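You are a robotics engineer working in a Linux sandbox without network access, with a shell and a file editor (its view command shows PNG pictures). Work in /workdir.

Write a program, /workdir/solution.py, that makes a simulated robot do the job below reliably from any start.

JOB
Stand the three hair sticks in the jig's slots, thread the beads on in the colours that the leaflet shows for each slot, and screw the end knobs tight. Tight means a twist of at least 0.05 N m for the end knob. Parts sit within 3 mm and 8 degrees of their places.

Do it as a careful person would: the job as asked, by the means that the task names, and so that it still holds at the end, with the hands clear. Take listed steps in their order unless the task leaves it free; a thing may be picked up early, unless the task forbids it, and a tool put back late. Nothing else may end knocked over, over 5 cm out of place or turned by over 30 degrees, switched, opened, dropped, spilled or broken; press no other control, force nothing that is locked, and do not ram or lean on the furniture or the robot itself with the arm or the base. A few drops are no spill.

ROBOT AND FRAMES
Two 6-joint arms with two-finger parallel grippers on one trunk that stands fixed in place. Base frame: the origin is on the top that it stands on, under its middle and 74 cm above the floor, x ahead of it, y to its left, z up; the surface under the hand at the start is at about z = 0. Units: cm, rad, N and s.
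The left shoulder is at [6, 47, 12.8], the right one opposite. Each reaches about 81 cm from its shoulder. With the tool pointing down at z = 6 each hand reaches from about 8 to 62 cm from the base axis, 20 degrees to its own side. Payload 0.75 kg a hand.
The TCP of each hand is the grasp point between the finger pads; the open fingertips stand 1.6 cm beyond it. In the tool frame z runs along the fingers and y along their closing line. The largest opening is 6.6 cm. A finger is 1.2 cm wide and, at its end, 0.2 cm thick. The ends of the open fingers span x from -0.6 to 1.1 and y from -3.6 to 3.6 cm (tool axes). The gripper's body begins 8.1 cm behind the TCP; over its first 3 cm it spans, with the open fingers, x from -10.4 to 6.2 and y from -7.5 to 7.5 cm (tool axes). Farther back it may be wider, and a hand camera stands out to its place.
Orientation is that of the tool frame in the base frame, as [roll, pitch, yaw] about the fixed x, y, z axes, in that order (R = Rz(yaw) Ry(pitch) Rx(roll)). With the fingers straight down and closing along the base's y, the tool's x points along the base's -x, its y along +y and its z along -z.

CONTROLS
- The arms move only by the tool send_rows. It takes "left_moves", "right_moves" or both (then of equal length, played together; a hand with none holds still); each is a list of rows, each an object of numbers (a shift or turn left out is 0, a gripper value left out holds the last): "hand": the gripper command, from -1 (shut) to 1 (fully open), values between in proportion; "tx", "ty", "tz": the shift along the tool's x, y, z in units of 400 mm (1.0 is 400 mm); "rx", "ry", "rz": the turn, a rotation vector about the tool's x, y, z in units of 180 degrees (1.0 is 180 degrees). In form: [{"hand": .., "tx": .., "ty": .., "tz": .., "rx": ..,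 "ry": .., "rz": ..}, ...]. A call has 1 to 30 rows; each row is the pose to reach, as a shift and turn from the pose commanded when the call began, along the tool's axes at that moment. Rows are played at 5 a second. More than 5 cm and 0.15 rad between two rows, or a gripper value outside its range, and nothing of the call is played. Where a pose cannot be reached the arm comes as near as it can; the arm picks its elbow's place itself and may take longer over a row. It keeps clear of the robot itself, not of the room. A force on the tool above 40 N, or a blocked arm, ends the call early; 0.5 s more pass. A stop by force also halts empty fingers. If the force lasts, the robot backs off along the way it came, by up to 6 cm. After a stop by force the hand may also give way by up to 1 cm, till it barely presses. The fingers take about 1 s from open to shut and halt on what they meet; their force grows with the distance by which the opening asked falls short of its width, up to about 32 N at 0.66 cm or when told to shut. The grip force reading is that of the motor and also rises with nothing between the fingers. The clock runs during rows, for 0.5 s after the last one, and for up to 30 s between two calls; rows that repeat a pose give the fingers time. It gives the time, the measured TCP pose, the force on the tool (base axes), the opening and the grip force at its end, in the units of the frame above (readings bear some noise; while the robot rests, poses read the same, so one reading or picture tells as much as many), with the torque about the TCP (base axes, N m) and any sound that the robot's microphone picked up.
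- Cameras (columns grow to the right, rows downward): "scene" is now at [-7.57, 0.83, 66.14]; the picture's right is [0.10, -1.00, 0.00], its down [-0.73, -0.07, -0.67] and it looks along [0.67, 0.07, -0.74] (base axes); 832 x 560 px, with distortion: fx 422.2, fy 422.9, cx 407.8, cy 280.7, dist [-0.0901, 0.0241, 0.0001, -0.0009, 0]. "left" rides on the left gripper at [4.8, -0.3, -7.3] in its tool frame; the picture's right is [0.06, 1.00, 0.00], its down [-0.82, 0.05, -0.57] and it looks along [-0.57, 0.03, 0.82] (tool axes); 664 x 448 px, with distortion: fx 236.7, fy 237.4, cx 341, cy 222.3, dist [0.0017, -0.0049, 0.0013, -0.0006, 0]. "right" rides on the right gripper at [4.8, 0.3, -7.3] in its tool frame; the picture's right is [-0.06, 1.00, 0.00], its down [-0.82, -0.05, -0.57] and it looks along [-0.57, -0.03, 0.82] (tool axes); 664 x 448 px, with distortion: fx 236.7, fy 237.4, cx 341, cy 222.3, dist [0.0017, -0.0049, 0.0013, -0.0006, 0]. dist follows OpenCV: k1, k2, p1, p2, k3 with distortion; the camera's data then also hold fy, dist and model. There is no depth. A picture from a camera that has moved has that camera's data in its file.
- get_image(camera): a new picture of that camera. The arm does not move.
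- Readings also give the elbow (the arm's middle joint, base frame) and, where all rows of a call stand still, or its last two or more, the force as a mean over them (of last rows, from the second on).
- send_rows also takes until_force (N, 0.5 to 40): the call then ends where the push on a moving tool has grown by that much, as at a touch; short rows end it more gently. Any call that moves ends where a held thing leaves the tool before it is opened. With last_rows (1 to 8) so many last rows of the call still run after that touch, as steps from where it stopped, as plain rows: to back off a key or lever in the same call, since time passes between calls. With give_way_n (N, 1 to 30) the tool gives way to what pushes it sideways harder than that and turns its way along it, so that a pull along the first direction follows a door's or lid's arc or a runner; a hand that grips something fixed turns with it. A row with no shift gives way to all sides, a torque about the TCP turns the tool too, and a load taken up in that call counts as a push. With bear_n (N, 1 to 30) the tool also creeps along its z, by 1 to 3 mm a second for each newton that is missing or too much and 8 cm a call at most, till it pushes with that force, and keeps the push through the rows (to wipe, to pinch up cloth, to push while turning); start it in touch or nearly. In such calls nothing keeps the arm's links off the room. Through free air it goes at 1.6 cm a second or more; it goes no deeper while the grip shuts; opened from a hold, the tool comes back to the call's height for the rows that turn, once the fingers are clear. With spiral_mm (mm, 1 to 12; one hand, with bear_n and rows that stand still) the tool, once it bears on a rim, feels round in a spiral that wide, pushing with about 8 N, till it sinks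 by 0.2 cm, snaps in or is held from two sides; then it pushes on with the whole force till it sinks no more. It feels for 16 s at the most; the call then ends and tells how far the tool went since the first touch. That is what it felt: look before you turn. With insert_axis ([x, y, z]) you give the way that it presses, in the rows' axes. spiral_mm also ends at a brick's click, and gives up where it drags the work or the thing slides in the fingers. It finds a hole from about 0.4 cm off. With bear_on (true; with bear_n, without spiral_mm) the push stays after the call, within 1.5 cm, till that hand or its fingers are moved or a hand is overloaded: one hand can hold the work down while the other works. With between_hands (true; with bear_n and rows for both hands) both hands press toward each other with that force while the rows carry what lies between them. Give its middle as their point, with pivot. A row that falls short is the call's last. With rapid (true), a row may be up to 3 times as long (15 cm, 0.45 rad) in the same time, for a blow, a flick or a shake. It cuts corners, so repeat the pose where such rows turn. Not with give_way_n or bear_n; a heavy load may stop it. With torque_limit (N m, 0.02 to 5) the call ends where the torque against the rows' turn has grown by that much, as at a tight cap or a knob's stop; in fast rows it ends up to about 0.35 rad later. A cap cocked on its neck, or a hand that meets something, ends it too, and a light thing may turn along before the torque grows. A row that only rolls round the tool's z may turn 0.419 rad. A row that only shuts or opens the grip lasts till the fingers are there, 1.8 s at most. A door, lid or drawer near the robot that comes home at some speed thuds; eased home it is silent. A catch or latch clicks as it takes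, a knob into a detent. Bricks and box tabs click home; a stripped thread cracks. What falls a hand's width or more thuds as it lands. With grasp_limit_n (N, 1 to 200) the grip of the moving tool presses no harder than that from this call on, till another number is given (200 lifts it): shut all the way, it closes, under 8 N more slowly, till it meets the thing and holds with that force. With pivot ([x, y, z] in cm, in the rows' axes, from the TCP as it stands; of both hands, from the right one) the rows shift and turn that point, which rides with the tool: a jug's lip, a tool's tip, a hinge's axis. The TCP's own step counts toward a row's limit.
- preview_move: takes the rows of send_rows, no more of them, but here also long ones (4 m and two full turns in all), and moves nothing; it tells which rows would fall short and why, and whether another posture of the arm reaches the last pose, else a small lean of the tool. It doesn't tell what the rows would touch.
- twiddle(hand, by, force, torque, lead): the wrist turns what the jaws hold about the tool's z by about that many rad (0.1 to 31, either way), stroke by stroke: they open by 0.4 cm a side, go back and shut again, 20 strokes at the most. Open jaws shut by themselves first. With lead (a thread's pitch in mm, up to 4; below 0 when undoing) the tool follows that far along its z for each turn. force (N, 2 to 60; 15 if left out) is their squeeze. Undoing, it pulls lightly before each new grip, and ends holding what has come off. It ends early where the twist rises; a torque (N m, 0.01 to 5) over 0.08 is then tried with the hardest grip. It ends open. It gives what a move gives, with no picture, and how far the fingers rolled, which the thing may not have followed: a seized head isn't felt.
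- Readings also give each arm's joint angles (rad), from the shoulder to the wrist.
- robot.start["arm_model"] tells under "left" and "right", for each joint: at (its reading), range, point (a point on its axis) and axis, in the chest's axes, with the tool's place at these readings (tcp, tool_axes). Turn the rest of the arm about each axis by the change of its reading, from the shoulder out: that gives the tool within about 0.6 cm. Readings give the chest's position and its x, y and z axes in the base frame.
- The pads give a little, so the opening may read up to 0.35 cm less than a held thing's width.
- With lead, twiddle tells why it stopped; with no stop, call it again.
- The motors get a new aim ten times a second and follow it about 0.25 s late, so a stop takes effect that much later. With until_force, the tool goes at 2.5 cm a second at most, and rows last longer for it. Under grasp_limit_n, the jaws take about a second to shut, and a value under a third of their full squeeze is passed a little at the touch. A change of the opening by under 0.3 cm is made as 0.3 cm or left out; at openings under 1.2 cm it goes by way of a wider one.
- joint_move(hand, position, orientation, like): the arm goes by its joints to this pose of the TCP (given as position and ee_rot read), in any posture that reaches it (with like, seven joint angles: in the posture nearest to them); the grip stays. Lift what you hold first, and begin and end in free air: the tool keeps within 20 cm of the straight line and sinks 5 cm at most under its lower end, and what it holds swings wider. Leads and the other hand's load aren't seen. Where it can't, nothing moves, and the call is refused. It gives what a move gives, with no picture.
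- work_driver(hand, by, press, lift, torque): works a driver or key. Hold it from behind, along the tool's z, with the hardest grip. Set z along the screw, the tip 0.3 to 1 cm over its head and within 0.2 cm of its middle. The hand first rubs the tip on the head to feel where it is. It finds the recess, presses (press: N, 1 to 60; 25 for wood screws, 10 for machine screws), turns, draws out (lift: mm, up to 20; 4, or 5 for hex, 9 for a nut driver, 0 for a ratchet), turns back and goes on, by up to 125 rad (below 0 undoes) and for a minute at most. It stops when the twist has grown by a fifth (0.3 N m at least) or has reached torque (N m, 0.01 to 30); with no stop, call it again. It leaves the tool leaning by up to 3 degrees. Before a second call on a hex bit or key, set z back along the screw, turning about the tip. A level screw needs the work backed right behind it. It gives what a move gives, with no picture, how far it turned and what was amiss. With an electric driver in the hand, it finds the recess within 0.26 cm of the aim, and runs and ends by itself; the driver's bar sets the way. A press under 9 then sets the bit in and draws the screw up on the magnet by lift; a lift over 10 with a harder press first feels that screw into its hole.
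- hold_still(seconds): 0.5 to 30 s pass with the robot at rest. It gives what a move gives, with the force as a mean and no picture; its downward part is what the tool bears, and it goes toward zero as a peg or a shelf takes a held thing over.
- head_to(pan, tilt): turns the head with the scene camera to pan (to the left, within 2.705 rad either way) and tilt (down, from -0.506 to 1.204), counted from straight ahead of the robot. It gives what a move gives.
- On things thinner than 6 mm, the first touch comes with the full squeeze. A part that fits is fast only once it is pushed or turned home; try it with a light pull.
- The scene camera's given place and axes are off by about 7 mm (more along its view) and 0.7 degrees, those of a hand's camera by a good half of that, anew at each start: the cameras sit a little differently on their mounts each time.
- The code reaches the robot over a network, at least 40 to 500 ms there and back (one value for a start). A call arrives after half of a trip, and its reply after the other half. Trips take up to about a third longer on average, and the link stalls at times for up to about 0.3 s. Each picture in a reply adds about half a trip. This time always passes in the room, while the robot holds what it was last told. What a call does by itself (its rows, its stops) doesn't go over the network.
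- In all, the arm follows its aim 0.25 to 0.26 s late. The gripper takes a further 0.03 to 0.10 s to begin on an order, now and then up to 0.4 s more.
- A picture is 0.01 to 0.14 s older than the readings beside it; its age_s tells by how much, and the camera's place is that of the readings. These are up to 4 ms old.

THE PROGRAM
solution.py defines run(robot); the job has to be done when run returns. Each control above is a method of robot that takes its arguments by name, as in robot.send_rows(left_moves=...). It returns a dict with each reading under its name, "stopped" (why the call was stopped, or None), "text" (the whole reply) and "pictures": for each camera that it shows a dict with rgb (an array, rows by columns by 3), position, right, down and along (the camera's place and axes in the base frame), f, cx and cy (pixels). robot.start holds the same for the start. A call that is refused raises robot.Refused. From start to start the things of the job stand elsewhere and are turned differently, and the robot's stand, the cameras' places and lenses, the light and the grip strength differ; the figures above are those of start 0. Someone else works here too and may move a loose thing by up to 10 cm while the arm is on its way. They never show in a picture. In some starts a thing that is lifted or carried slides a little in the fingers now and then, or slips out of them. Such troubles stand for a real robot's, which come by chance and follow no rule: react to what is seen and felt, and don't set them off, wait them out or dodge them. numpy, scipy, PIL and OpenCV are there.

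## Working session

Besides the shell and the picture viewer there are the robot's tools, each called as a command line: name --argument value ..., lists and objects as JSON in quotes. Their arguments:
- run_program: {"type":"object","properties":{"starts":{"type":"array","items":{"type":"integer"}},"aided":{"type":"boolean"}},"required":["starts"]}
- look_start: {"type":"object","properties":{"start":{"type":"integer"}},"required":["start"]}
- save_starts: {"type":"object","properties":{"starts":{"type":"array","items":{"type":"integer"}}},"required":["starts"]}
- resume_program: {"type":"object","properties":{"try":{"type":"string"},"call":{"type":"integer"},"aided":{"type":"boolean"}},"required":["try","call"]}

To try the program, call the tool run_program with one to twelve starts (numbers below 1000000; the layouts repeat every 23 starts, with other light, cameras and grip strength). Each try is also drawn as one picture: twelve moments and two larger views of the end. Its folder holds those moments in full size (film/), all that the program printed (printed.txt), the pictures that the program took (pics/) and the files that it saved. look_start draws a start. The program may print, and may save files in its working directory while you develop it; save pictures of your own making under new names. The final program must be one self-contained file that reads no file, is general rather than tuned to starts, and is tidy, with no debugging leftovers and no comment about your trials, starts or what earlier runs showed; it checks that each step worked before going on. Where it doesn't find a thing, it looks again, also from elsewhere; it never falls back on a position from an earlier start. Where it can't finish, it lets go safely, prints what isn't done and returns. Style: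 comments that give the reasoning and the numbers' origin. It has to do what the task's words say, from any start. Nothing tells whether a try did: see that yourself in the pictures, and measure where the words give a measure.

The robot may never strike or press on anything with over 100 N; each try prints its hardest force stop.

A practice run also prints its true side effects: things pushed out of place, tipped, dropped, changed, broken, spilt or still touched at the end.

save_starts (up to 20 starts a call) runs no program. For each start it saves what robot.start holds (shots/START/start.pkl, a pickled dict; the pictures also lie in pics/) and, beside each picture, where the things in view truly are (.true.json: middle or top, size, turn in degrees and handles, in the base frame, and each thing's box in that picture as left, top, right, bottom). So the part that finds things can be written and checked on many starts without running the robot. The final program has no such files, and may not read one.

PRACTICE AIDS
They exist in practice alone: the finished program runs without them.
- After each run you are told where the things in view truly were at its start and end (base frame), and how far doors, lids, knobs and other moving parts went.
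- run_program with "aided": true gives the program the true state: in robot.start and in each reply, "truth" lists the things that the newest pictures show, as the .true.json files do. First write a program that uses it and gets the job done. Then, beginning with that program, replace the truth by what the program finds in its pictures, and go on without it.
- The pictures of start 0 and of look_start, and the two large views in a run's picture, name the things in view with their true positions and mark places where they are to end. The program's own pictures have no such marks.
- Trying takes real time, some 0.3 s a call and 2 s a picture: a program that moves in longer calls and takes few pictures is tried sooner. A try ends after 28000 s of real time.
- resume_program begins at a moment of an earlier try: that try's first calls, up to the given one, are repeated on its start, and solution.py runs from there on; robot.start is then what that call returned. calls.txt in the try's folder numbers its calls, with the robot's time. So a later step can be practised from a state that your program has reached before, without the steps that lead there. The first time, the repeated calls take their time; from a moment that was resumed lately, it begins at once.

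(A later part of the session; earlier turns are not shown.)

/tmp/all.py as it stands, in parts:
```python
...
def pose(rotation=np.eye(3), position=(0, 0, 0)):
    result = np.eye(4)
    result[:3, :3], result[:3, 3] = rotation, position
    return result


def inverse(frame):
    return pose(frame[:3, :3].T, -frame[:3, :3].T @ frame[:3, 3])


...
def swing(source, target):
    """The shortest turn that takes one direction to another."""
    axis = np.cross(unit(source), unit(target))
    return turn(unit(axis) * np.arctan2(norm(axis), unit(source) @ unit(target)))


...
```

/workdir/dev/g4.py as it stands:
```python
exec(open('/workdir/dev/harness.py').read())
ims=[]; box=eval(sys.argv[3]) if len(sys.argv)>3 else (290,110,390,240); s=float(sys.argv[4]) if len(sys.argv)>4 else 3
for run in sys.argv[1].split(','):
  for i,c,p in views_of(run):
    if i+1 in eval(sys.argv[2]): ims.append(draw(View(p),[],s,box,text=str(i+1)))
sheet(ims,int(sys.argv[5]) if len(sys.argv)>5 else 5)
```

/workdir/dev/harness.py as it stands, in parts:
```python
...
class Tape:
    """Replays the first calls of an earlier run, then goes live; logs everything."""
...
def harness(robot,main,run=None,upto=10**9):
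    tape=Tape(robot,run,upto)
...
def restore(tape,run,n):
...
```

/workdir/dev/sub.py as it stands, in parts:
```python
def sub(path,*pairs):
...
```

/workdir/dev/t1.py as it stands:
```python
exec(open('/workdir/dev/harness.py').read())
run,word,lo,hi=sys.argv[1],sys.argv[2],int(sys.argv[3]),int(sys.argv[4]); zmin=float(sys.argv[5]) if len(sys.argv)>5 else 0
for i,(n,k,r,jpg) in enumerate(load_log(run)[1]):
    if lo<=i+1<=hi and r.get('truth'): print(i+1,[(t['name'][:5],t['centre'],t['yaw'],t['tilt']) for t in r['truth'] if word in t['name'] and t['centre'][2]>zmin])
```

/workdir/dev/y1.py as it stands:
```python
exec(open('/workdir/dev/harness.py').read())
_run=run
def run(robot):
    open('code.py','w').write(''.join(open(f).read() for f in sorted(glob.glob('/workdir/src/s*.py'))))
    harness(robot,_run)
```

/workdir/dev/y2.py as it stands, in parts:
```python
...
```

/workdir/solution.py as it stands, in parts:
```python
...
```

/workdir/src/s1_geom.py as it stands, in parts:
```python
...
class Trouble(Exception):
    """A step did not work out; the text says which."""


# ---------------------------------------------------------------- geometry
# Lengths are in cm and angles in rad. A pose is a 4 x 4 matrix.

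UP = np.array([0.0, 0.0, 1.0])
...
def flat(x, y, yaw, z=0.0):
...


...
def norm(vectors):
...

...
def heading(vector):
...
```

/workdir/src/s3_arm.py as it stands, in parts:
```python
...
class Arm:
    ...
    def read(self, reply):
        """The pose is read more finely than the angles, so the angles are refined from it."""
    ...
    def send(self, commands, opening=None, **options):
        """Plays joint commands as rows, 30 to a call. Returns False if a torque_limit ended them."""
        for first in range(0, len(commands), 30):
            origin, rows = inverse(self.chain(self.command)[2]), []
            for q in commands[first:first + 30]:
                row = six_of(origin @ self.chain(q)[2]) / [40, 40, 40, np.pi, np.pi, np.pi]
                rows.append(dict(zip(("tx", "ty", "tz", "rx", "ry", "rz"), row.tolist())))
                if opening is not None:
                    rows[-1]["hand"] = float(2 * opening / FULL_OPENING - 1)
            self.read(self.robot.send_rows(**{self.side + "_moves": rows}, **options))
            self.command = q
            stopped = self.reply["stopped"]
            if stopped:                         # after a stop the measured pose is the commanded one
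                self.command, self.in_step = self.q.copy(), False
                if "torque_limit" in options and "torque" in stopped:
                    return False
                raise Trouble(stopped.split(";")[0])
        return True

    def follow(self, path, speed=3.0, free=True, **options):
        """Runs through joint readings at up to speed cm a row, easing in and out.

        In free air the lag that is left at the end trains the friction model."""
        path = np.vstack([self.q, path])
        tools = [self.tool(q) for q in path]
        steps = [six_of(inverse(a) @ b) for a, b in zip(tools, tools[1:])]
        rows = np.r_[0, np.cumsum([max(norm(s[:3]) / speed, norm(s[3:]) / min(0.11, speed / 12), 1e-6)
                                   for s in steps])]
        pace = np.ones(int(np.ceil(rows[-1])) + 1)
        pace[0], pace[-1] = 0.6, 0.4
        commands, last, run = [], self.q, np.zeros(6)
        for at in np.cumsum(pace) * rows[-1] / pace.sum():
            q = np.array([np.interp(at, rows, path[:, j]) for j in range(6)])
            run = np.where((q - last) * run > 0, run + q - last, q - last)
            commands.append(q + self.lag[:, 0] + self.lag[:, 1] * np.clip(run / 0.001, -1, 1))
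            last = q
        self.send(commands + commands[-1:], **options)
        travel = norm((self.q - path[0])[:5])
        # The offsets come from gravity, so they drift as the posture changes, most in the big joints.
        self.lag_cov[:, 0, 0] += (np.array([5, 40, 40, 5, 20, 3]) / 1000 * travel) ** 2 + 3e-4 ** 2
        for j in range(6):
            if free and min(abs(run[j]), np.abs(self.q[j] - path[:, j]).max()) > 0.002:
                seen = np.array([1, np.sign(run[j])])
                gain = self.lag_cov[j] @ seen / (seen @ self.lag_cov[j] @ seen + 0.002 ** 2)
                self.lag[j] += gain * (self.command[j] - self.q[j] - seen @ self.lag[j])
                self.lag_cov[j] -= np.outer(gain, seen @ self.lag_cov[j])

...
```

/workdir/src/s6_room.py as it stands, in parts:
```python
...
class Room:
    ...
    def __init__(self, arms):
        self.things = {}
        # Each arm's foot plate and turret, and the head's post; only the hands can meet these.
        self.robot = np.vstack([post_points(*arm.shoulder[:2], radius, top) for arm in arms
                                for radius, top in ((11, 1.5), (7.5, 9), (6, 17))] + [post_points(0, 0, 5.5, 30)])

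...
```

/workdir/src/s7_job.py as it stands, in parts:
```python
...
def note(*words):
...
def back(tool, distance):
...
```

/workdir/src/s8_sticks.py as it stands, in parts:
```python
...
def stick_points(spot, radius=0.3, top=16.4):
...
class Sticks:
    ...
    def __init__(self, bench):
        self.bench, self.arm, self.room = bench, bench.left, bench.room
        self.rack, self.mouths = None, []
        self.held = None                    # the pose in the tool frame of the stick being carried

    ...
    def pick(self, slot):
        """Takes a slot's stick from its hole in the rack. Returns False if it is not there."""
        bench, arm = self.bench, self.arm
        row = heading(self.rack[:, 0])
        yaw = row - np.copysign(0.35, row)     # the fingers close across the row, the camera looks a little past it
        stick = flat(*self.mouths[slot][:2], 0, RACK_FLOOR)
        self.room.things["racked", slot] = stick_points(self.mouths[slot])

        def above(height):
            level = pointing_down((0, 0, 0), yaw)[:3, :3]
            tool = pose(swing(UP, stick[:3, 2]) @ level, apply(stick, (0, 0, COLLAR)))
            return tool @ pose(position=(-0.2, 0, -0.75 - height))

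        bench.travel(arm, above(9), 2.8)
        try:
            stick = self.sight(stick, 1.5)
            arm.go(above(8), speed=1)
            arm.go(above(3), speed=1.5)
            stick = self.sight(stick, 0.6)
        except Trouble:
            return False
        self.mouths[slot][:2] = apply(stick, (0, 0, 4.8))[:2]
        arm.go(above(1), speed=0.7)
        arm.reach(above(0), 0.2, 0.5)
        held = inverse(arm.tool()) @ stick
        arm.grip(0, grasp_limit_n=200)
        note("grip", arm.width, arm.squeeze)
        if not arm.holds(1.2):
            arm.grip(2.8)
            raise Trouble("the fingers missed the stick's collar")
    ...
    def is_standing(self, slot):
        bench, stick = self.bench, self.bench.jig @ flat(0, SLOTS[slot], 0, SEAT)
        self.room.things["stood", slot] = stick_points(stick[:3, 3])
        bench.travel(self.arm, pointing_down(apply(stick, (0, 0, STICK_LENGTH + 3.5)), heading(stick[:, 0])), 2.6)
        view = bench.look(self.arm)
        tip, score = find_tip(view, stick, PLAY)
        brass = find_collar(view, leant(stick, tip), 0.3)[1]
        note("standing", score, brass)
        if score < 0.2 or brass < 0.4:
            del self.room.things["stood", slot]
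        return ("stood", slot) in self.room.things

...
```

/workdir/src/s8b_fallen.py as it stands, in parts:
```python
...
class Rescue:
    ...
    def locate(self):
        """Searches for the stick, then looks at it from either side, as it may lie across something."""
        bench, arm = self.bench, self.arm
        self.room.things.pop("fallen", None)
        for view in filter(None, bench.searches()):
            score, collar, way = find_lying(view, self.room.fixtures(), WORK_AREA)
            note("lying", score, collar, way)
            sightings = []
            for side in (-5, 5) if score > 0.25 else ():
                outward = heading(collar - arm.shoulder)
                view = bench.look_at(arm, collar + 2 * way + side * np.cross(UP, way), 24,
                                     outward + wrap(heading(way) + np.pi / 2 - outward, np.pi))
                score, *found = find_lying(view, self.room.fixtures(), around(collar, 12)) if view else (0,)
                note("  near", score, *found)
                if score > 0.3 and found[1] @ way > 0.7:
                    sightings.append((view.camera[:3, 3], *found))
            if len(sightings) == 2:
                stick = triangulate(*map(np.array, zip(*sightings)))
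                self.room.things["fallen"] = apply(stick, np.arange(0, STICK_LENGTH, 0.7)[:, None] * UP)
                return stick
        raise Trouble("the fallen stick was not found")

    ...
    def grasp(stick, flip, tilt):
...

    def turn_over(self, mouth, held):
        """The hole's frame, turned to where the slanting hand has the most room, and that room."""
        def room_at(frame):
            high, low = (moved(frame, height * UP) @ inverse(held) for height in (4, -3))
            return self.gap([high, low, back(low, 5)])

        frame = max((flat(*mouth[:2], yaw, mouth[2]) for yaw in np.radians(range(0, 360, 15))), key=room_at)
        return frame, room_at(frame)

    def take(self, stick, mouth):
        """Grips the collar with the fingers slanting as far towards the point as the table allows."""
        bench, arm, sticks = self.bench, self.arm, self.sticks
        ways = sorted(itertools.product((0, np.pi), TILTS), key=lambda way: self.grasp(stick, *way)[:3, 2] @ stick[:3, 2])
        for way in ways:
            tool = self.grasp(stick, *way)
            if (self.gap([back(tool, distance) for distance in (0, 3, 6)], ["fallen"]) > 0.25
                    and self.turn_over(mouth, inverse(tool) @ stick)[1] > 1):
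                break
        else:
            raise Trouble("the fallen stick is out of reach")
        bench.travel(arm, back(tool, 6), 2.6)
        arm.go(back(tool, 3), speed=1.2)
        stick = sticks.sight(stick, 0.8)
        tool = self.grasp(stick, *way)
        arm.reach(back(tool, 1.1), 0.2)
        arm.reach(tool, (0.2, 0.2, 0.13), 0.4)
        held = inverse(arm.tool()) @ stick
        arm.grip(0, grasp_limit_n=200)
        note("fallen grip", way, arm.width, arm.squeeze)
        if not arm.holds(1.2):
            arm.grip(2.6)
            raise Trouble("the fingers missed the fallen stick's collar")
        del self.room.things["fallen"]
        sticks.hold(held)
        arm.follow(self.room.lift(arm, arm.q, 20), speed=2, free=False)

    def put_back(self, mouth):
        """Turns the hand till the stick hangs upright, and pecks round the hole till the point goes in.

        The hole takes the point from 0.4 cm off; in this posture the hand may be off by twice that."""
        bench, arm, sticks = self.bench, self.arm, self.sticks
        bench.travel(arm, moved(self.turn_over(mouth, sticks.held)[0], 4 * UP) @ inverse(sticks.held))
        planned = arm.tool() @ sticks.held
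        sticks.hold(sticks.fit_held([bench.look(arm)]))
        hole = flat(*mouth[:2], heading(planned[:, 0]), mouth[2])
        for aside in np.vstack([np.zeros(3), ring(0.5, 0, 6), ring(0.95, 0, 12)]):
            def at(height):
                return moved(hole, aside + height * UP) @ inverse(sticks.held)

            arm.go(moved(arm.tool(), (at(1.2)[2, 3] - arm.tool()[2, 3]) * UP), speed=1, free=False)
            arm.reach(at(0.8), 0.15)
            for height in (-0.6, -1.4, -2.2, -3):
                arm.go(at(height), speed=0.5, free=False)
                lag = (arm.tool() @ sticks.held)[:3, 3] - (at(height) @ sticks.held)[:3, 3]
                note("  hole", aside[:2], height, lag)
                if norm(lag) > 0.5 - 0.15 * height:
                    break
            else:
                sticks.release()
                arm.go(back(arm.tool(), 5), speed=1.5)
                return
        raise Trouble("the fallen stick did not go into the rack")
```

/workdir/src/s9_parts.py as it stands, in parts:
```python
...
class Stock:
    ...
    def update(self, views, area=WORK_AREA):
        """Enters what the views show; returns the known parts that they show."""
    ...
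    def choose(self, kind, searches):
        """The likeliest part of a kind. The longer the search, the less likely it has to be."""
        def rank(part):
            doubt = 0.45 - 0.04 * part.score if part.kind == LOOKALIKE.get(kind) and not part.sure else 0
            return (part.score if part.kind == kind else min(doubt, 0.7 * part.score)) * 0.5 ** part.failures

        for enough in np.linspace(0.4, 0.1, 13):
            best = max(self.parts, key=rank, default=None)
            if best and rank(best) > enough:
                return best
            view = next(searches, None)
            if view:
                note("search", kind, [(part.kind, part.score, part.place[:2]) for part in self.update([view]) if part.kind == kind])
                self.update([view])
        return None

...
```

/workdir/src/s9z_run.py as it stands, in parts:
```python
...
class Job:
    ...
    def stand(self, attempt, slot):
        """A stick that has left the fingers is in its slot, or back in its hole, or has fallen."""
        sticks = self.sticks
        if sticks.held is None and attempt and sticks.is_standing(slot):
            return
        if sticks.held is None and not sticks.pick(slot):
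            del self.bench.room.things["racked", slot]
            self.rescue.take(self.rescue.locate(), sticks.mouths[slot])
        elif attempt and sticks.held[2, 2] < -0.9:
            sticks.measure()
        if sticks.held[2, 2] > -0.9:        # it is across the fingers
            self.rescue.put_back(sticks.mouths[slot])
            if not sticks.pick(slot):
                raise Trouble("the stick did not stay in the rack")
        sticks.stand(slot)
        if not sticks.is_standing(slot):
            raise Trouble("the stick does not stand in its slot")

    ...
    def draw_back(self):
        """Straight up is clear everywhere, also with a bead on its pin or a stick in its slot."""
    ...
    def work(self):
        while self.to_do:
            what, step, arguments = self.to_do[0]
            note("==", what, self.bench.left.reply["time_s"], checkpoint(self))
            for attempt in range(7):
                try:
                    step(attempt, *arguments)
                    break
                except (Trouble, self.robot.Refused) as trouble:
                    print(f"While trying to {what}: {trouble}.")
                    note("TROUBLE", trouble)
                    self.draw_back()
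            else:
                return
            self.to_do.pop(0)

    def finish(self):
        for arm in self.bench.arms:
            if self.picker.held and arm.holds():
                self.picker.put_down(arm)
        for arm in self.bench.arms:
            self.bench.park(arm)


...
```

```bash
cd /workdir; cat > /tmp/e.py <<'E'
exec(open('dev/sub.py').read())
sub('s1_geom.py',('''    """A step did not work out; the text says which."""
''','''    """A step did not work out; the text says which."""


class Lost(Trouble):
    """A thing was not found by the widest search, so trying again is of no use."""
'''))
sub('s3_arm.py',('''            self.read(self.robot.send_rows(**{self.side + "_moves": rows}, **options))
            self.command = q
''','''            self.read(self.robot.send_rows(**{self.side + "_moves": rows}, **options))
            self.command = q
'''),('''        travel = norm((self.q - path[0])[:5])
''','''        if free and np.abs(self.command - self.q - self.lag[:, 0]).max() > 0.07:        # friction makes up to 0.03
            self.command, self.in_step = self.q.copy(), False
            raise Trouble(f"the {self.side} arm fell short")
        travel = norm((self.q - path[0])[:5])
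'''))
sub('s6_room.py',("((11, 1.5), (7.5, 9), (6, 17))","((11, 1.5), (7.6, 17))"))
sub('s8_sticks.py',("        self.rack, self.mouths = None, []\n","        self.rack, self.mouths, self.home = None, [], None          # home: the mouth of the present stick's hole\n"),
('''        stick = flat(*self.mouths[slot][:2], 0, RACK_FLOOR)
        self.room.things["racked", slot] = stick_points(self.mouths[slot])
''','''        self.home = self.mouths[slot]
        stick = flat(*self.home[:2], 0, RACK_FLOOR)
        self.room.things["racked", slot] = stick_points(self.home)
'''),("self.mouths[slot][:2] = apply","self.home[:2] = apply"),("score < 0.2 or brass < 0.4","score < 0.2 or brass < 0.2"))
sub('s8b_fallen.py',("for side in (-5, 5) if score > 0.25 else ():","for side in (-4, 4) if score > 0.42 else ():"),("np.cross(UP, way), 24,","np.cross(UP, way), 26,"),
("if score > 0.3 and found","if score > 0.35 and found"),('raise Trouble("the fallen stick was not found")','raise Lost("the fallen stick was not found")'),
("def turn_over(self, mouth, held):","def turn_over(self, held):"),
("        frame = max((flat(*mouth[:2]","        mouth = self.sticks.home\n        frame = max((flat(*mouth[:2]"),
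("def take(self, stick, mouth):","def take(self, stick):"),("self.turn_over(mouth, inverse","self.turn_over(inverse"),
("def put_back(self, mouth):","def put_back(self):"),("self.turn_over(mouth, sticks.held)","self.turn_over(sticks.held)"),
("flat(*mouth[:2], heading(planned[:, 0]), mouth[2])","flat(*sticks.home[:2], heading(planned[:, 0]), sticks.home[2])"))
sub('s9z_run.py',("self.rescue.take(self.rescue.locate(), sticks.mouths[slot])","self.rescue.take(self.rescue.locate())"),
("self.rescue.put_back(sticks.mouths[slot])","self.rescue.put_back()"),
('''                    break
                except (Trouble, self.robot.Refused) as trouble:''','''                    break
                except Lost:
                    raise
                except (Trouble, self.robot.Refused) as trouble:'''),
('''    def finish(self):
''','''    def finish(self):
        """Whatever is still in a hand goes back to the rack or the table."""
        self.draw_back()
        if self.sticks.held is not None:
            self.rescue.put_back()
'''))
sub('s9_parts.py',('''                note("search", kind, [(part.kind, part.score, part.place[:2]) for part in self.update([view]) if part.kind == kind])
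                self.update([view])
''','''                self.update([view])
                note("search", kind, [(part.kind, part.score, part.place[:2]) for part in self.parts if part.kind == kind])
'''))
E
python3 /tmp/e.py; cp dev/y2.py solution.py; grep -c . runs/023_start2/notes.txt; grep -n -A12 "TROUBLE the fingers missed the fallen" runs/024_start7/notes.txt | head -5
```

```text
369
19:60| TROUBLE the fingers missed the fallen stick's collar
20-63| standing 0.07 0.05
21-65| stick 0.11 11 0.08 [31.55 46.12 10.5 ] [0.   0.01 1.  ]
22-68| lying 0.54 [10.2 33.   0.5] [-0.79 -0.62  0.  ]
23-70|   near 0.60 [10.  32.8  0.5] [-0.81 -0.59  0.  ]
```

run_program --starts '[4,7,5,6]' --aided true

```text
start 4: the program ran to its end; ended at 651 s after 425 calls; force stops 0; side effects: none; picture: runs/026_start4/film.png
truly, at the start (base frame, cm): hair stick middle [28.9, 39.6, 8.6], turned -68.0 degrees; green bead middle [42.5, 13.0, 0.6], turned -93.0 degrees; white bead middle [24.9, 8.4, 0.6], turned -78.0 degrees; pink bead middle [28.9, -2.2, 0.6], turned 28.0 degrees; white bead middle [42.7, 18.6, 0.6], turned 171.0 degrees; hair stick middle [33.5, 39.8, 8.6], turned -133.0 degrees; blue bead middle [41.0, 9.3, 0.6], turned -76.0 degrees; yellow bead middle [24.5, -7.2, 0.6], turned 152.0 degrees; blue bead middle [25.5, 32.4, 0.6], turned -150.0 degrees; white bead middle [37.9, 1.8, 0.6], turned -89.0 degrees; hair stick middle [38.4, 39.7, 8.6], turned -23.0 degrees; pink bead middle [34.8, 29.8, 0.6], turned 17.0 degrees; green bead middle [19.0, -0.7, 0.6], turned 71.0 degrees; yellow bead middle [26.0, 47.3, 0.6], turned 129.0 degrees; pink bead middle [40.2, 25.4, 0.6], turned 153.0 degrees; end knob middle [43.5, 3.1,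 0.7], turned -98.0 degrees
truly, at the end (base frame, cm): hair stick middle [33.0, 11.2, 9.0], turned -94.0 degrees; green bead middle [42.5, 13.0, 0.6], turned -93.0 degrees; white bead middle [24.9, 8.4, 0.6], turned -78.0 degrees; pink bead middle [28.9, -2.2, 0.6], turned 28.0 degrees; white bead middle [42.7, 18.6, 0.6], turned 171.0 degrees; hair stick middle [33.0, 17.0, 9.0], turned 89.0 degrees; blue bead middle [41.0, 9.3, 0.6], turned -76.0 degrees; yellow bead middle [24.5, -7.2, 0.6], turned 152.0 degrees; blue bead middle [25.5, 32.4, 0.6], turned -150.0 degrees; white bead middle [37.9, 1.8, 0.6], turned -89.0 degrees; hair stick middle [32.9, 22.9, 9.0], turned 89.0 degrees; pink bead middle [34.8, 29.8, 0.6], turned 17.0 degrees; green bead middle [19.0, -0.7, 0.6], turned 71.0 degrees; yellow bead middle [26.0, 47.3, 0.6], turned 129.0 degrees; pink bead middle [40.2, 25.4, 0.6], turned 153.0 degrees; end knob middle [43.5, 3.1, 0.7], turned -98.0 degrees
While trying to stand a stick in slot 3: practice drop.
While trying to stand a stick in slot 3: no clear way for the left hand to [28.3 39.3 19.3].
While trying to stand a stick in slot 2: practice drop.
While trying to stand a stick in slot 1: practice drop.
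The job is done.
calls 425 cpu 60

start 7: the program ran to its end; ended at 1151 s after 509 calls; force stops 0; side effects: none; picture: runs/026_start7/film.png
truly, at the start (base frame, cm): hair stick middle [30.0, 47.0, 8.6], turned -73.0 degrees; green bead middle [40.9, 22.6, 0.6], turned 91.0 degrees; white bead middle [22.0, 38.8, 0.6], turned 55.0 degrees; pink bead middle [23.8, 8.6, 0.6], turned -112.0 degrees; white bead middle [22.4, 15.7, 0.6], turned -63.0 degrees; hair stick middle [34.6, 46.7, 8.6], turned -138.0 degrees; blue bead middle [21.3, 21.8, 0.6], turned 173.0 degrees; yellow bead middle [14.0, 5.8, 0.6], turned 133.0 degrees; blue bead middle [40.9, 9.9, 0.6], turned 145.0 degrees; white bead middle [43.3, 3.8, 0.6], turned -92.0 degrees; hair stick middle [39.4, 46.1, 8.6], turned -28.0 degrees; pink bead middle [47.4, 47.9, 0.6], turned 123.0 degrees; green bead middle [20.1, 31.7, 0.6], turned -44.0 degrees; yellow bead middle [44.7, 10.6, 0.6], turned 103.0 degrees; pink bead middle [12.4, 11.2, 0.6], turned -15.0 degrees; end knob middle [45.7, 15.0, 0.7], turned -102.0 degrees
truly, at the end (base frame, cm): hair stick middle [32.9, 16.1, 9.0], turned -91.0 degrees; green bead middle [40.9, 22.6, 0.6], turned 91.0 degrees; white bead middle [22.0, 38.8, 0.6], turned 55.0 degrees; pink bead middle [23.8, 8.6, 0.6], turned -112.0 degrees; white bead middle [22.4, 15.7, 0.6], turned -63.0 degrees; hair stick middle [23.2, 29.5, 0.9], turned -92.0 degrees; blue bead middle [21.3, 21.8, 0.6], turned 173.0 degrees; yellow bead middle [14.0, 5.8, 0.6], turned 133.0 degrees; blue bead middle [40.9, 9.9, 0.6], turned 145.0 degrees; white bead middle [43.3, 3.8, 0.6], turned -92.0 degrees; hair stick middle [39.4, 46.1, 8.6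], turned -28.0 degrees; pink bead middle [47.4, 47.9, 0.6], turned 123.0 degrees; green bead middle [20.1, 31.7, 0.6], turned -44.0 degrees; yellow bead middle [44.7, 10.6, 0.6], turned 103.0 degrees; pink bead middle [12.4, 11.2, 0.6], turned -15.0 degrees; end knob middle [45.7, 15.0, 0.7], turned -102.0 degrees
While trying to stand a stick in slot 3: practice drop.
While trying to stand a stick in slot 2: practice drop.
While trying to stand a stick in slot 2: the fallen stick is out of reach.
While trying to stand a stick in slot 2: the fallen stick is out of reach.
While trying to stand a stick in slot 2: the fallen stick is out of reach.
While trying to stand a stick in slot 2: the fallen stick is out of reach.
While trying to stand a stick in slot 2: the fallen stick is out of reach.
While trying to stand a stick in slot 2: the fallen stick is out of reach.
Not done: stand a stick in slot 2; stand a stick in slot 1
calls 509 cpu 236

start 5: the program ran to its end; ended at 526 s after 343 calls; force stops 0; side effects: none; picture: runs/026_start5/film.png
truly, at the start (base frame, cm): hair stick middle [34.8, 40.7, 8.6], turned -60.0 degrees; green bead middle [22.9, 7.9, 0.6], turned 128.0 degrees; white bead middle [22.6, 12.7, 0.6], turned -113.0 degrees; pink bead middle [36.6, -3.3, 0.6], turned 58.0 degrees; white bead middle [49.6, 43.1, 0.6], turned 142.0 degrees; hair stick middle [39.3, 41.4, 8.6], turned -125.0 degrees; blue bead middle [43.3, 5.0, 0.6], turned -159.0 degrees; yellow bead middle [19.6, -1.4, 0.6], turned -127.0 degrees; blue bead middle [17.6, 23.4, 0.6], turned 137.0 degrees; white bead middle [28.2, 0.8, 0.6], turned -29.0 degrees; hair stick middle [44.2, 42.0, 8.6], turned -15.0 degrees; pink bead middle [43.0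, 20.8, 0.6], turned -98.0 degrees; green bead middle [16.6, 9.7, 0.6], turned 22.0 degrees; yellow bead middle [24.7, 37.1, 0.6], turned -142.0 degrees; pink bead middle [22.1, 29.9, 0.6], turned 122.0 degrees; end knob middle [44.3, 10.4, 0.7], turned 139.0 degrees
truly, at the end (base frame, cm): hair stick middle [33.0, 11.2, 9.0], turned 88.0 degrees; green bead middle [22.9, 7.9, 0.6], turned 128.0 degrees; white bead middle [22.6, 12.7, 0.6], turned -113.0 degrees; pink bead middle [36.6, -3.3, 0.6], turned 58.0 degrees; white bead middle [49.6, 43.1, 0.6], turned 142.0 degrees; hair stick middle [33.1, 17.0, 9.0], turned -90.0 degrees; blue bead middle [43.3, 5.0, 0.6], turned -159.0 degrees; yellow bead middle [19.6, -1.4, 0.6], turned -127.0 degrees; blue bead middle [17.6, 23.4, 0.6], turned 137.0 degrees; white bead middle [28.2, 0.8, 0.6], turned -29.0 degrees; hair stick middle [15.1, 31.0, 0.6], turned -121.0 degrees; pink bead middle [43.0, 20.8, 0.6], turned -98.0 degrees; green bead middle [16.6, 9.7, 0.6], turned 22.0 degrees; yellow bead middle [24.7, 37.1, 0.6], turned -142.0 degrees; pink bead middle [22.1, 29.9, 0.6], turned 122.0 degrees; end knob middle [44.3, 10.4, 0.7], turned 139.0 degrees
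While trying to stand a stick in slot 3: practice drop.
While trying to stand a stick in slot 2: practice drop.
While trying to stand a stick in slot 1: practice drop.
While trying to stand a stick in slot 1: the fallen stick is out of reach.
While trying to stand a stick in slot 1: the fallen stick is out of reach.
While trying to stand a stick in slot 1: the fallen stick is out of reach.
While trying to stand a stick in slot 1: the fallen stick is out of reach.
While trying to stand a stick in slot 1: the fallen stick is out of reach.
While trying to stand a stick in slot 1: the fallen stick is out of reach.
Not done: stand a stick in slot 1
calls 343 cpu 45

start 6: the program ran to its end; ended at 525 s after 227 calls; force stops 0; side effects: none; picture: runs/026_start6/film.png
truly, at the start (base frame, cm): hair stick middle [20.5, 38.4, 8.6], turned -50.0 degrees; green bead middle [43.8, 7.8, 0.6], turned -106.0 degrees; white bead middle [14.0, 29.3, 0.6], turned 111.0 degrees; pink bead middle [23.6, 0.2, 0.6], turned 147.0 degrees; white bead middle [36.2, 40.3, 0.6], turned -144.0 degrees; hair stick middle [24.8, 39.9, 8.6], turned -115.0 degrees; blue bead middle [44.6, 26.8, 0.6], turned -149.0 degrees; yellow bead middle [27.7, -3.6, 0.6], turned -66.0 degrees; blue bead middle [18.0, 16.6, 0.6], turned 43.0 degrees; white bead middle [34.2, 3.8, 0.6], turned 161.0 degrees; hair stick middle [29.6, 41.3, 8.6], turned -5.0 degrees; pink bead middle [24.1, 24.8, 0.6], turned 94.0 degrees; green bead middle [44.4, 19.0, 0.6], turned -133.0 degrees; yellow bead middle [25.8, 5.3, 0.6], turned -11.0 degrees; pink bead middle [20.7, 28.6, 0.6], turned 174.0 degrees; end knob middle [39.5, 2.0, 0.7], turned -74.0 degrees
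truly, at the end (base frame, cm): hair stick middle [19.9, 43.4, 0.6], turned 131.0 degrees; green bead middle [43.8, 7.8, 0.6], turned -106.0 degrees; white bead middle [14.0, 29.3, 0.6], turned 111.0 degrees; pink bead middle [23.6, 0.2, 0.6], turned 147.0 degrees; white bead middle [36.2, 40.3, 0.6], turned -144.0 degrees; hair stick middle [24.8, 39.9, 8.6], turned -115.0 degrees; blue bead middle [44.6, 26.8, 0.6], turned -149.0 degrees; yellow bead middle [27.7, -3.6, 0.6], turned -66.0 degrees; blue bead middle [18.0, 16.6, 0.6], turned 43.0 degrees; white bead middle [34.2, 3.8, 0.6], turned 161.0 degrees; hair stick middle [29.6, 41.3, 8.6], turned -5.0 degrees; pink bead middle [24.1, 24.8, 0.6], turned 94.0 degrees; green bead middle [44.4, 19.0, 0.6], turned -133.0 degrees; yellow bead middle [25.8, 5.3, 0.6], turned -11.0 degrees; pink bead middle [20.7, 28.6, 0.6], turned 174.0 degrees; end knob middle [39.5, 2.0, 0.7], turned -74.0 degrees
While trying to stand a stick in slot 3: practice drop.
While trying to stand a stick in slot 3: the stick did not stay in the rack.
While trying to stand a stick in slot 3: the fallen stick is out of reach.
While trying to stand a stick in slot 3: the fallen stick is out of reach.
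While trying to stand a stick in slot 3: the fallen stick is out of reach.
While trying to stand a stick in slot 3: the fallen stick is out of reach.
While trying to stand a stick in slot 3: the fallen stick is out of reach.
Not done: stand a stick in slot 3; stand a stick in slot 2; stand a stick in slot 1
calls 227 cpu 89
```

```bash
cd /workdir; for s in 7 5 6; do echo "# $s"; grep -B5 -m1 "out of reach" runs/026_start$s/notes.txt | cut -c1-120; done; grep -B22 -m1 "did not stay" runs/026_start6/notes.txt | cut -c1-130;  grep -B8 -m1 "no clear way" runs/026_start4/notes.txt | cut -c1-130; ls runs/026_start6/film
```

```text
# 7
227|   near 0.40 [18.8 29.4  0.5] [ 1.   -0.07 -0.  ]
229| lying 0.30 [35.8 -4.8  0.5] [1. 0. 0.]
231| lying 0.49 [19.4 29.2  0.5] [ 0.99 -0.14 -0.  ]
233|   near 0.37 [19.2 29.4  0.5] [ 1.   -0.03 -0.  ]
235|   near 0.46 [19.4 29.2  0.5] [ 1.   -0.03 -0.  ]
235| TROUBLE the fallen stick is out of reach
# 5
272| standing 0.08 0.00
274| stick 0.00 0 0.00 [42.61 42.02 10.5 ] [-0.01 -0.    1.  ]
277| lying 0.53 [13.2 32.2  0.5] [ 0.87 -0.5  -0.  ]
279|   near 0.63 [13.2 32.2  0.5] [ 0.87 -0.5  -0.  ]
281|   near 0.56 [13.  32.2  0.5] [ 0.87 -0.5  -0.  ]
281| TROUBLE the fallen stick is out of reach
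# 6
109|   near 0.39 [49.  27.6  0.5] [ 0.03 -1.   -0.  ]
111| lying 0.33 [27.  -9.   0.5] [-1. -0. -0.]
113| lying 0.57 [21.4 45.6  0.5] [-0.81 -0.59 -0.  ]
115|   near 0.50 [21.6 45.2  0.5] [-0.79 -0.62 -0.  ]
117|   near 0.64 [21.8 45.4  0.5] [-0.79 -0.62 -0.  ]
117| TROUBLE the fallen stick is out of reach
43| stick 0.14 12 0.11 [22.83 40.01 10.49] [-0.02  0.04  1.  ]
46| lying 0.46 [ 1.6 16.6  0.5] [ 0.17 -0.98 -0.  ]
49|   near 0.42 [ 1.  16.6  0.5] [ 0.21 -0.98 -0.  ]
51|   near 0.58 [ 1.2 16.4  0.5] [ 0.24 -0.97 -0.  ]
54| stick 0.72 103 0.37 [ 1.2  16.36  0.62] [-0.19  0.98  0.04]
57| fallen grip [0 -0.30] 1.20 19.80
61| held [0.73] [ 0.2  -0.01  1.36] [9.14 0.02 5.13]
64|   hole [0. 0.] -0.60 [ 0.06 -0.    0.02]
65|   hole [0. 0.] -1.40 [0.39 0.1  0.58]
66|   hole [0. 0.] -2.20 [0.73 0.19 0.83]
69|   hole [0.5 0. ] -0.60 [ 0.11  0.02 -0.06]
70|   hole [0.5 0. ] -1.40 [ 0.06  0.02 -0.03]
71|   hole [0.5 0. ] -2.20 [0.53 0.31 0.73]
74|   hole [0.25 0.43] -0.60 [ 0.08  0.03 -0.04]
75|   hole [0.25 0.43] -1.40 [ 0.    0.12 -0.07]
76|   hole [0.25 0.43] -2.20 [0.52 0.28 0.49]
77|   hole [0.25 0.43] -3 [0.78 0.4  0.63]
80|   hole [-0.25  0.43] -0.60 [ 0.02 -0.05 -0.02]
81|   hole [-0.25  0.43] -1.40 [-0.03 -0.09 -0.03]
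82|   hole [-0.25  0.43] -2.20 [-0.  -0.1 -0. ]
83|   hole [-0.25  0.43] -3 [0.36 0.26 0.42]
87| stick 0.06 5 0.10 [22.94 39.93 10.5 ] [-0.01  0.03  1.  ]
87| TROUBLE the stick did not stay in the rack
79| lying 0.28 [ 4.4 14.2  0.5] [ 0.14 -0.99 -0.  ]
81| lying 0.29 [16.6 43.   0.5] [-0.72 -0.69 -0.  ]
83| lying 0.30 [36.4 -8.6  0.5] [ 1.   -0.03 -0.  ]
85| lying 0.46 [ 4.6 14.6  0.5] [-0.07 -1.   -0.  ]
87|   near 0.35 [ 4.2 15.   0.5] [ 0.03 -1.   -0.  ]
89|   near 0.60 [ 4.2 14.2  0.5] [-0. -1. -0.]
92| stick 0.61 136 0.47 [ 4.35 14.68  0.71] [ 0.    1.   -0.02]
95| fallen grip [3.14 0.30] 1.14 32.80
96| TROUBLE no clear way for the left hand to [28.3 39.3 19.3]
00_0s.png
01_33s.png
02_71s.png
03_106s.png
04_154s.png
05_208s.png
06_249s.png
07_319s.png
08_385s.png
09_433s.png
10_469s.png
11_525s.png
```

```bash
cd /workdir; python3 dev/g4.py 026_start6 "(61,87,115)" "(0,0,664,448)" 0.8 3; cp v/a.png v/b.png; python3 dev/g4.py 026_start7 "(233,235)" "(0,0,664,448)" 1.2 2; python3 -c "
import cv2,numpy as np
a,b=cv2.imread('v/a.png'),cv2.imread('v/b.png'); w=min(a.shape[1],b.shape[1]); cv2.imwrite('v/a.png',np.vstack([b[:,:w],a[:,:w]]))"; python3 dev/t1.py 026_start6 "hair stick" 60 88 | cut -c1-250 | tail -6
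```

```text
83 [('hair ', [20.6, 38.7, 12.3], 149.0, 17), ('hair ', [24.8, 39.9, 8.6], -115.0, 3), ('hair ', [29.6, 41.3, 8.6], -5.0, 3)]
84 [('hair ', [19.8, 43.5, 0.6], 131.0, 87), ('hair ', [24.8, 39.9, 8.6], -115.0, 3), ('hair ', [29.6, 41.3, 8.6], -5.0, 3)]
85 [('hair ', [19.9, 43.4, 0.6], 131.0, 87), ('hair ', [24.8, 39.9, 8.6], -115.0, 3), ('hair ', [29.6, 41.3, 8.6], -5.0, 3)]
86 [('hair ', [19.9, 43.4, 0.6], 131.0, 87), ('hair ', [24.8, 39.9, 8.6], -115.0, 3), ('hair ', [29.6, 41.3, 8.6], -5.0, 3)]
87 [('hair ', [19.9, 43.4, 0.6], 131.0, 87), ('hair ', [24.8, 39.9, 8.6], -115.0, 3), ('hair ', [29.6, 41.3, 8.6], -5.0, 3)]
88 [('hair ', [19.9, 43.4, 0.6], 131.0, 87), ('hair ', [24.8, 39.9, 8.6], -115.0, 3), ('hair ', [29.6, 41.3, 8.6], -5.0, 3)]
```

View /workdir/v/a.png

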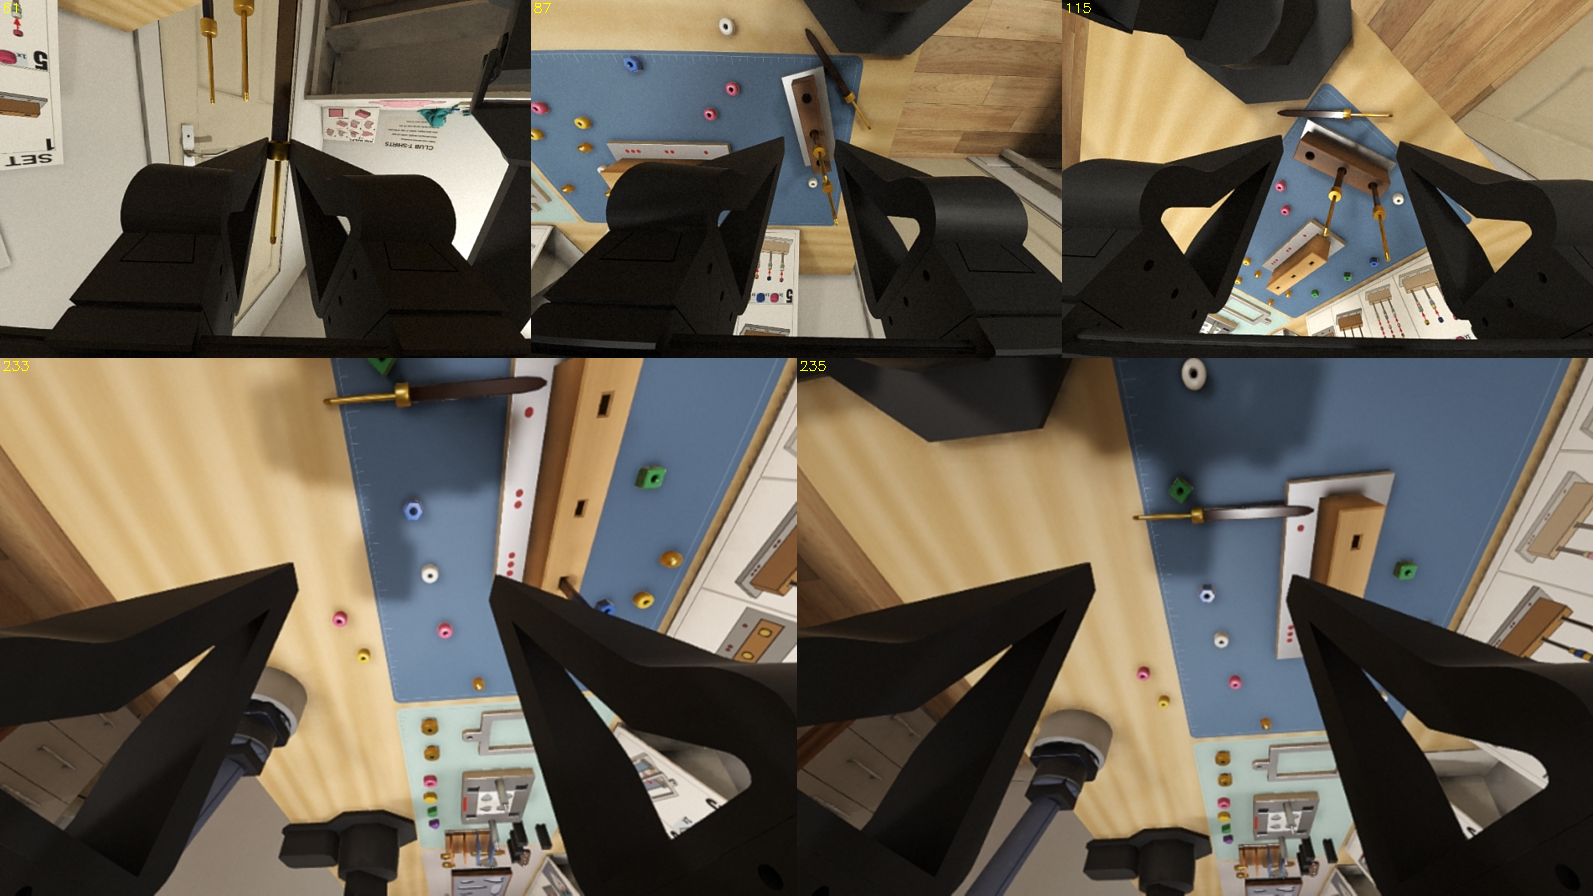

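```bash
cd /workdir; cat > dev/f11.py <<'E'
exec(open('/workdir/dev/harness.py').read())
import glob
for run,k,collar,way in (('026_start5',3,(13.1,32.2,.58),(.87,-.5,0)),('026_start7',2,(19.3,29.3,.58),(1,-.03,0)),('026_start6',1,(21.7,45.3,.58),(-.79,-.62,0))):
    cps=sorted(int(f.split('cp')[-1][:-4]) for f in glob.glob(f'runs/{run}/cp*.pkl'))
    job=restore(Tape(None,run),run,cps[k]); r=job.rescue; slot=3-k; job.sticks.home=job.sticks.mouths[slot]; del r.room.things['racked',slot]
    stick=pose(swing(UP,-np.array(way)),collar)@pose(position=(0,0,-COLLAR))
    print(run)
    for flip in (0,np.pi):
        o=[]
        for t in sorted(TILTS):
            tool=r.grasp(stick,flip,t); o.append('%.1f/%.1f'%(r.gap([back(tool,d) for d in (0,3,6)]),r.turn_over(inverse(tool)@stick)[1]))
        print(*o)
E
python3 dev/f11.py
```

```text
026_start5
-1.0/5.0 0.0/5.0 0.0/5.0 0.0/5.0 0.0/5.0 0.0/3.3 0.8/0.4 2.1/-1.0 1.6/-1.0
1.6/-1.0 2.0/-1.0 2.4/-1.0 2.7/-1.0 2.4/0.8 0.0/2.3 0.0/4.0 0.0/5.0 -1.0/5.0
026_start7
0.0/3.0 0.0/3.0 0.0/3.0 0.0/2.8 0.0/2.4 0.0/2.4 0.0/0.4 0.0/-1.0 0.0/-1.0
0.0/-1.0 0.0/-1.0 0.0/-1.0 0.0/-1.0 0.0/0.8 0.0/2.3 0.0/3.0 0.0/3.0 0.0/3.0
026_start6
0.0/2.8 0.0/2.8 0.0/2.8 0.0/2.7 0.0/3.0 0.0/2.2 0.0/-1.0 0.0/-1.0 0.0/-1.0
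0.0/-1.0 0.0/-1.0 0.0/-1.0 0.0/-1.0 0.0/0.4 0.0/0.8 0.0/2.7 0.0/2.9 0.0/2.8
```

```bash
cd /workdir; cp dev/y1.py solution.py
```

```text
(no output)
```

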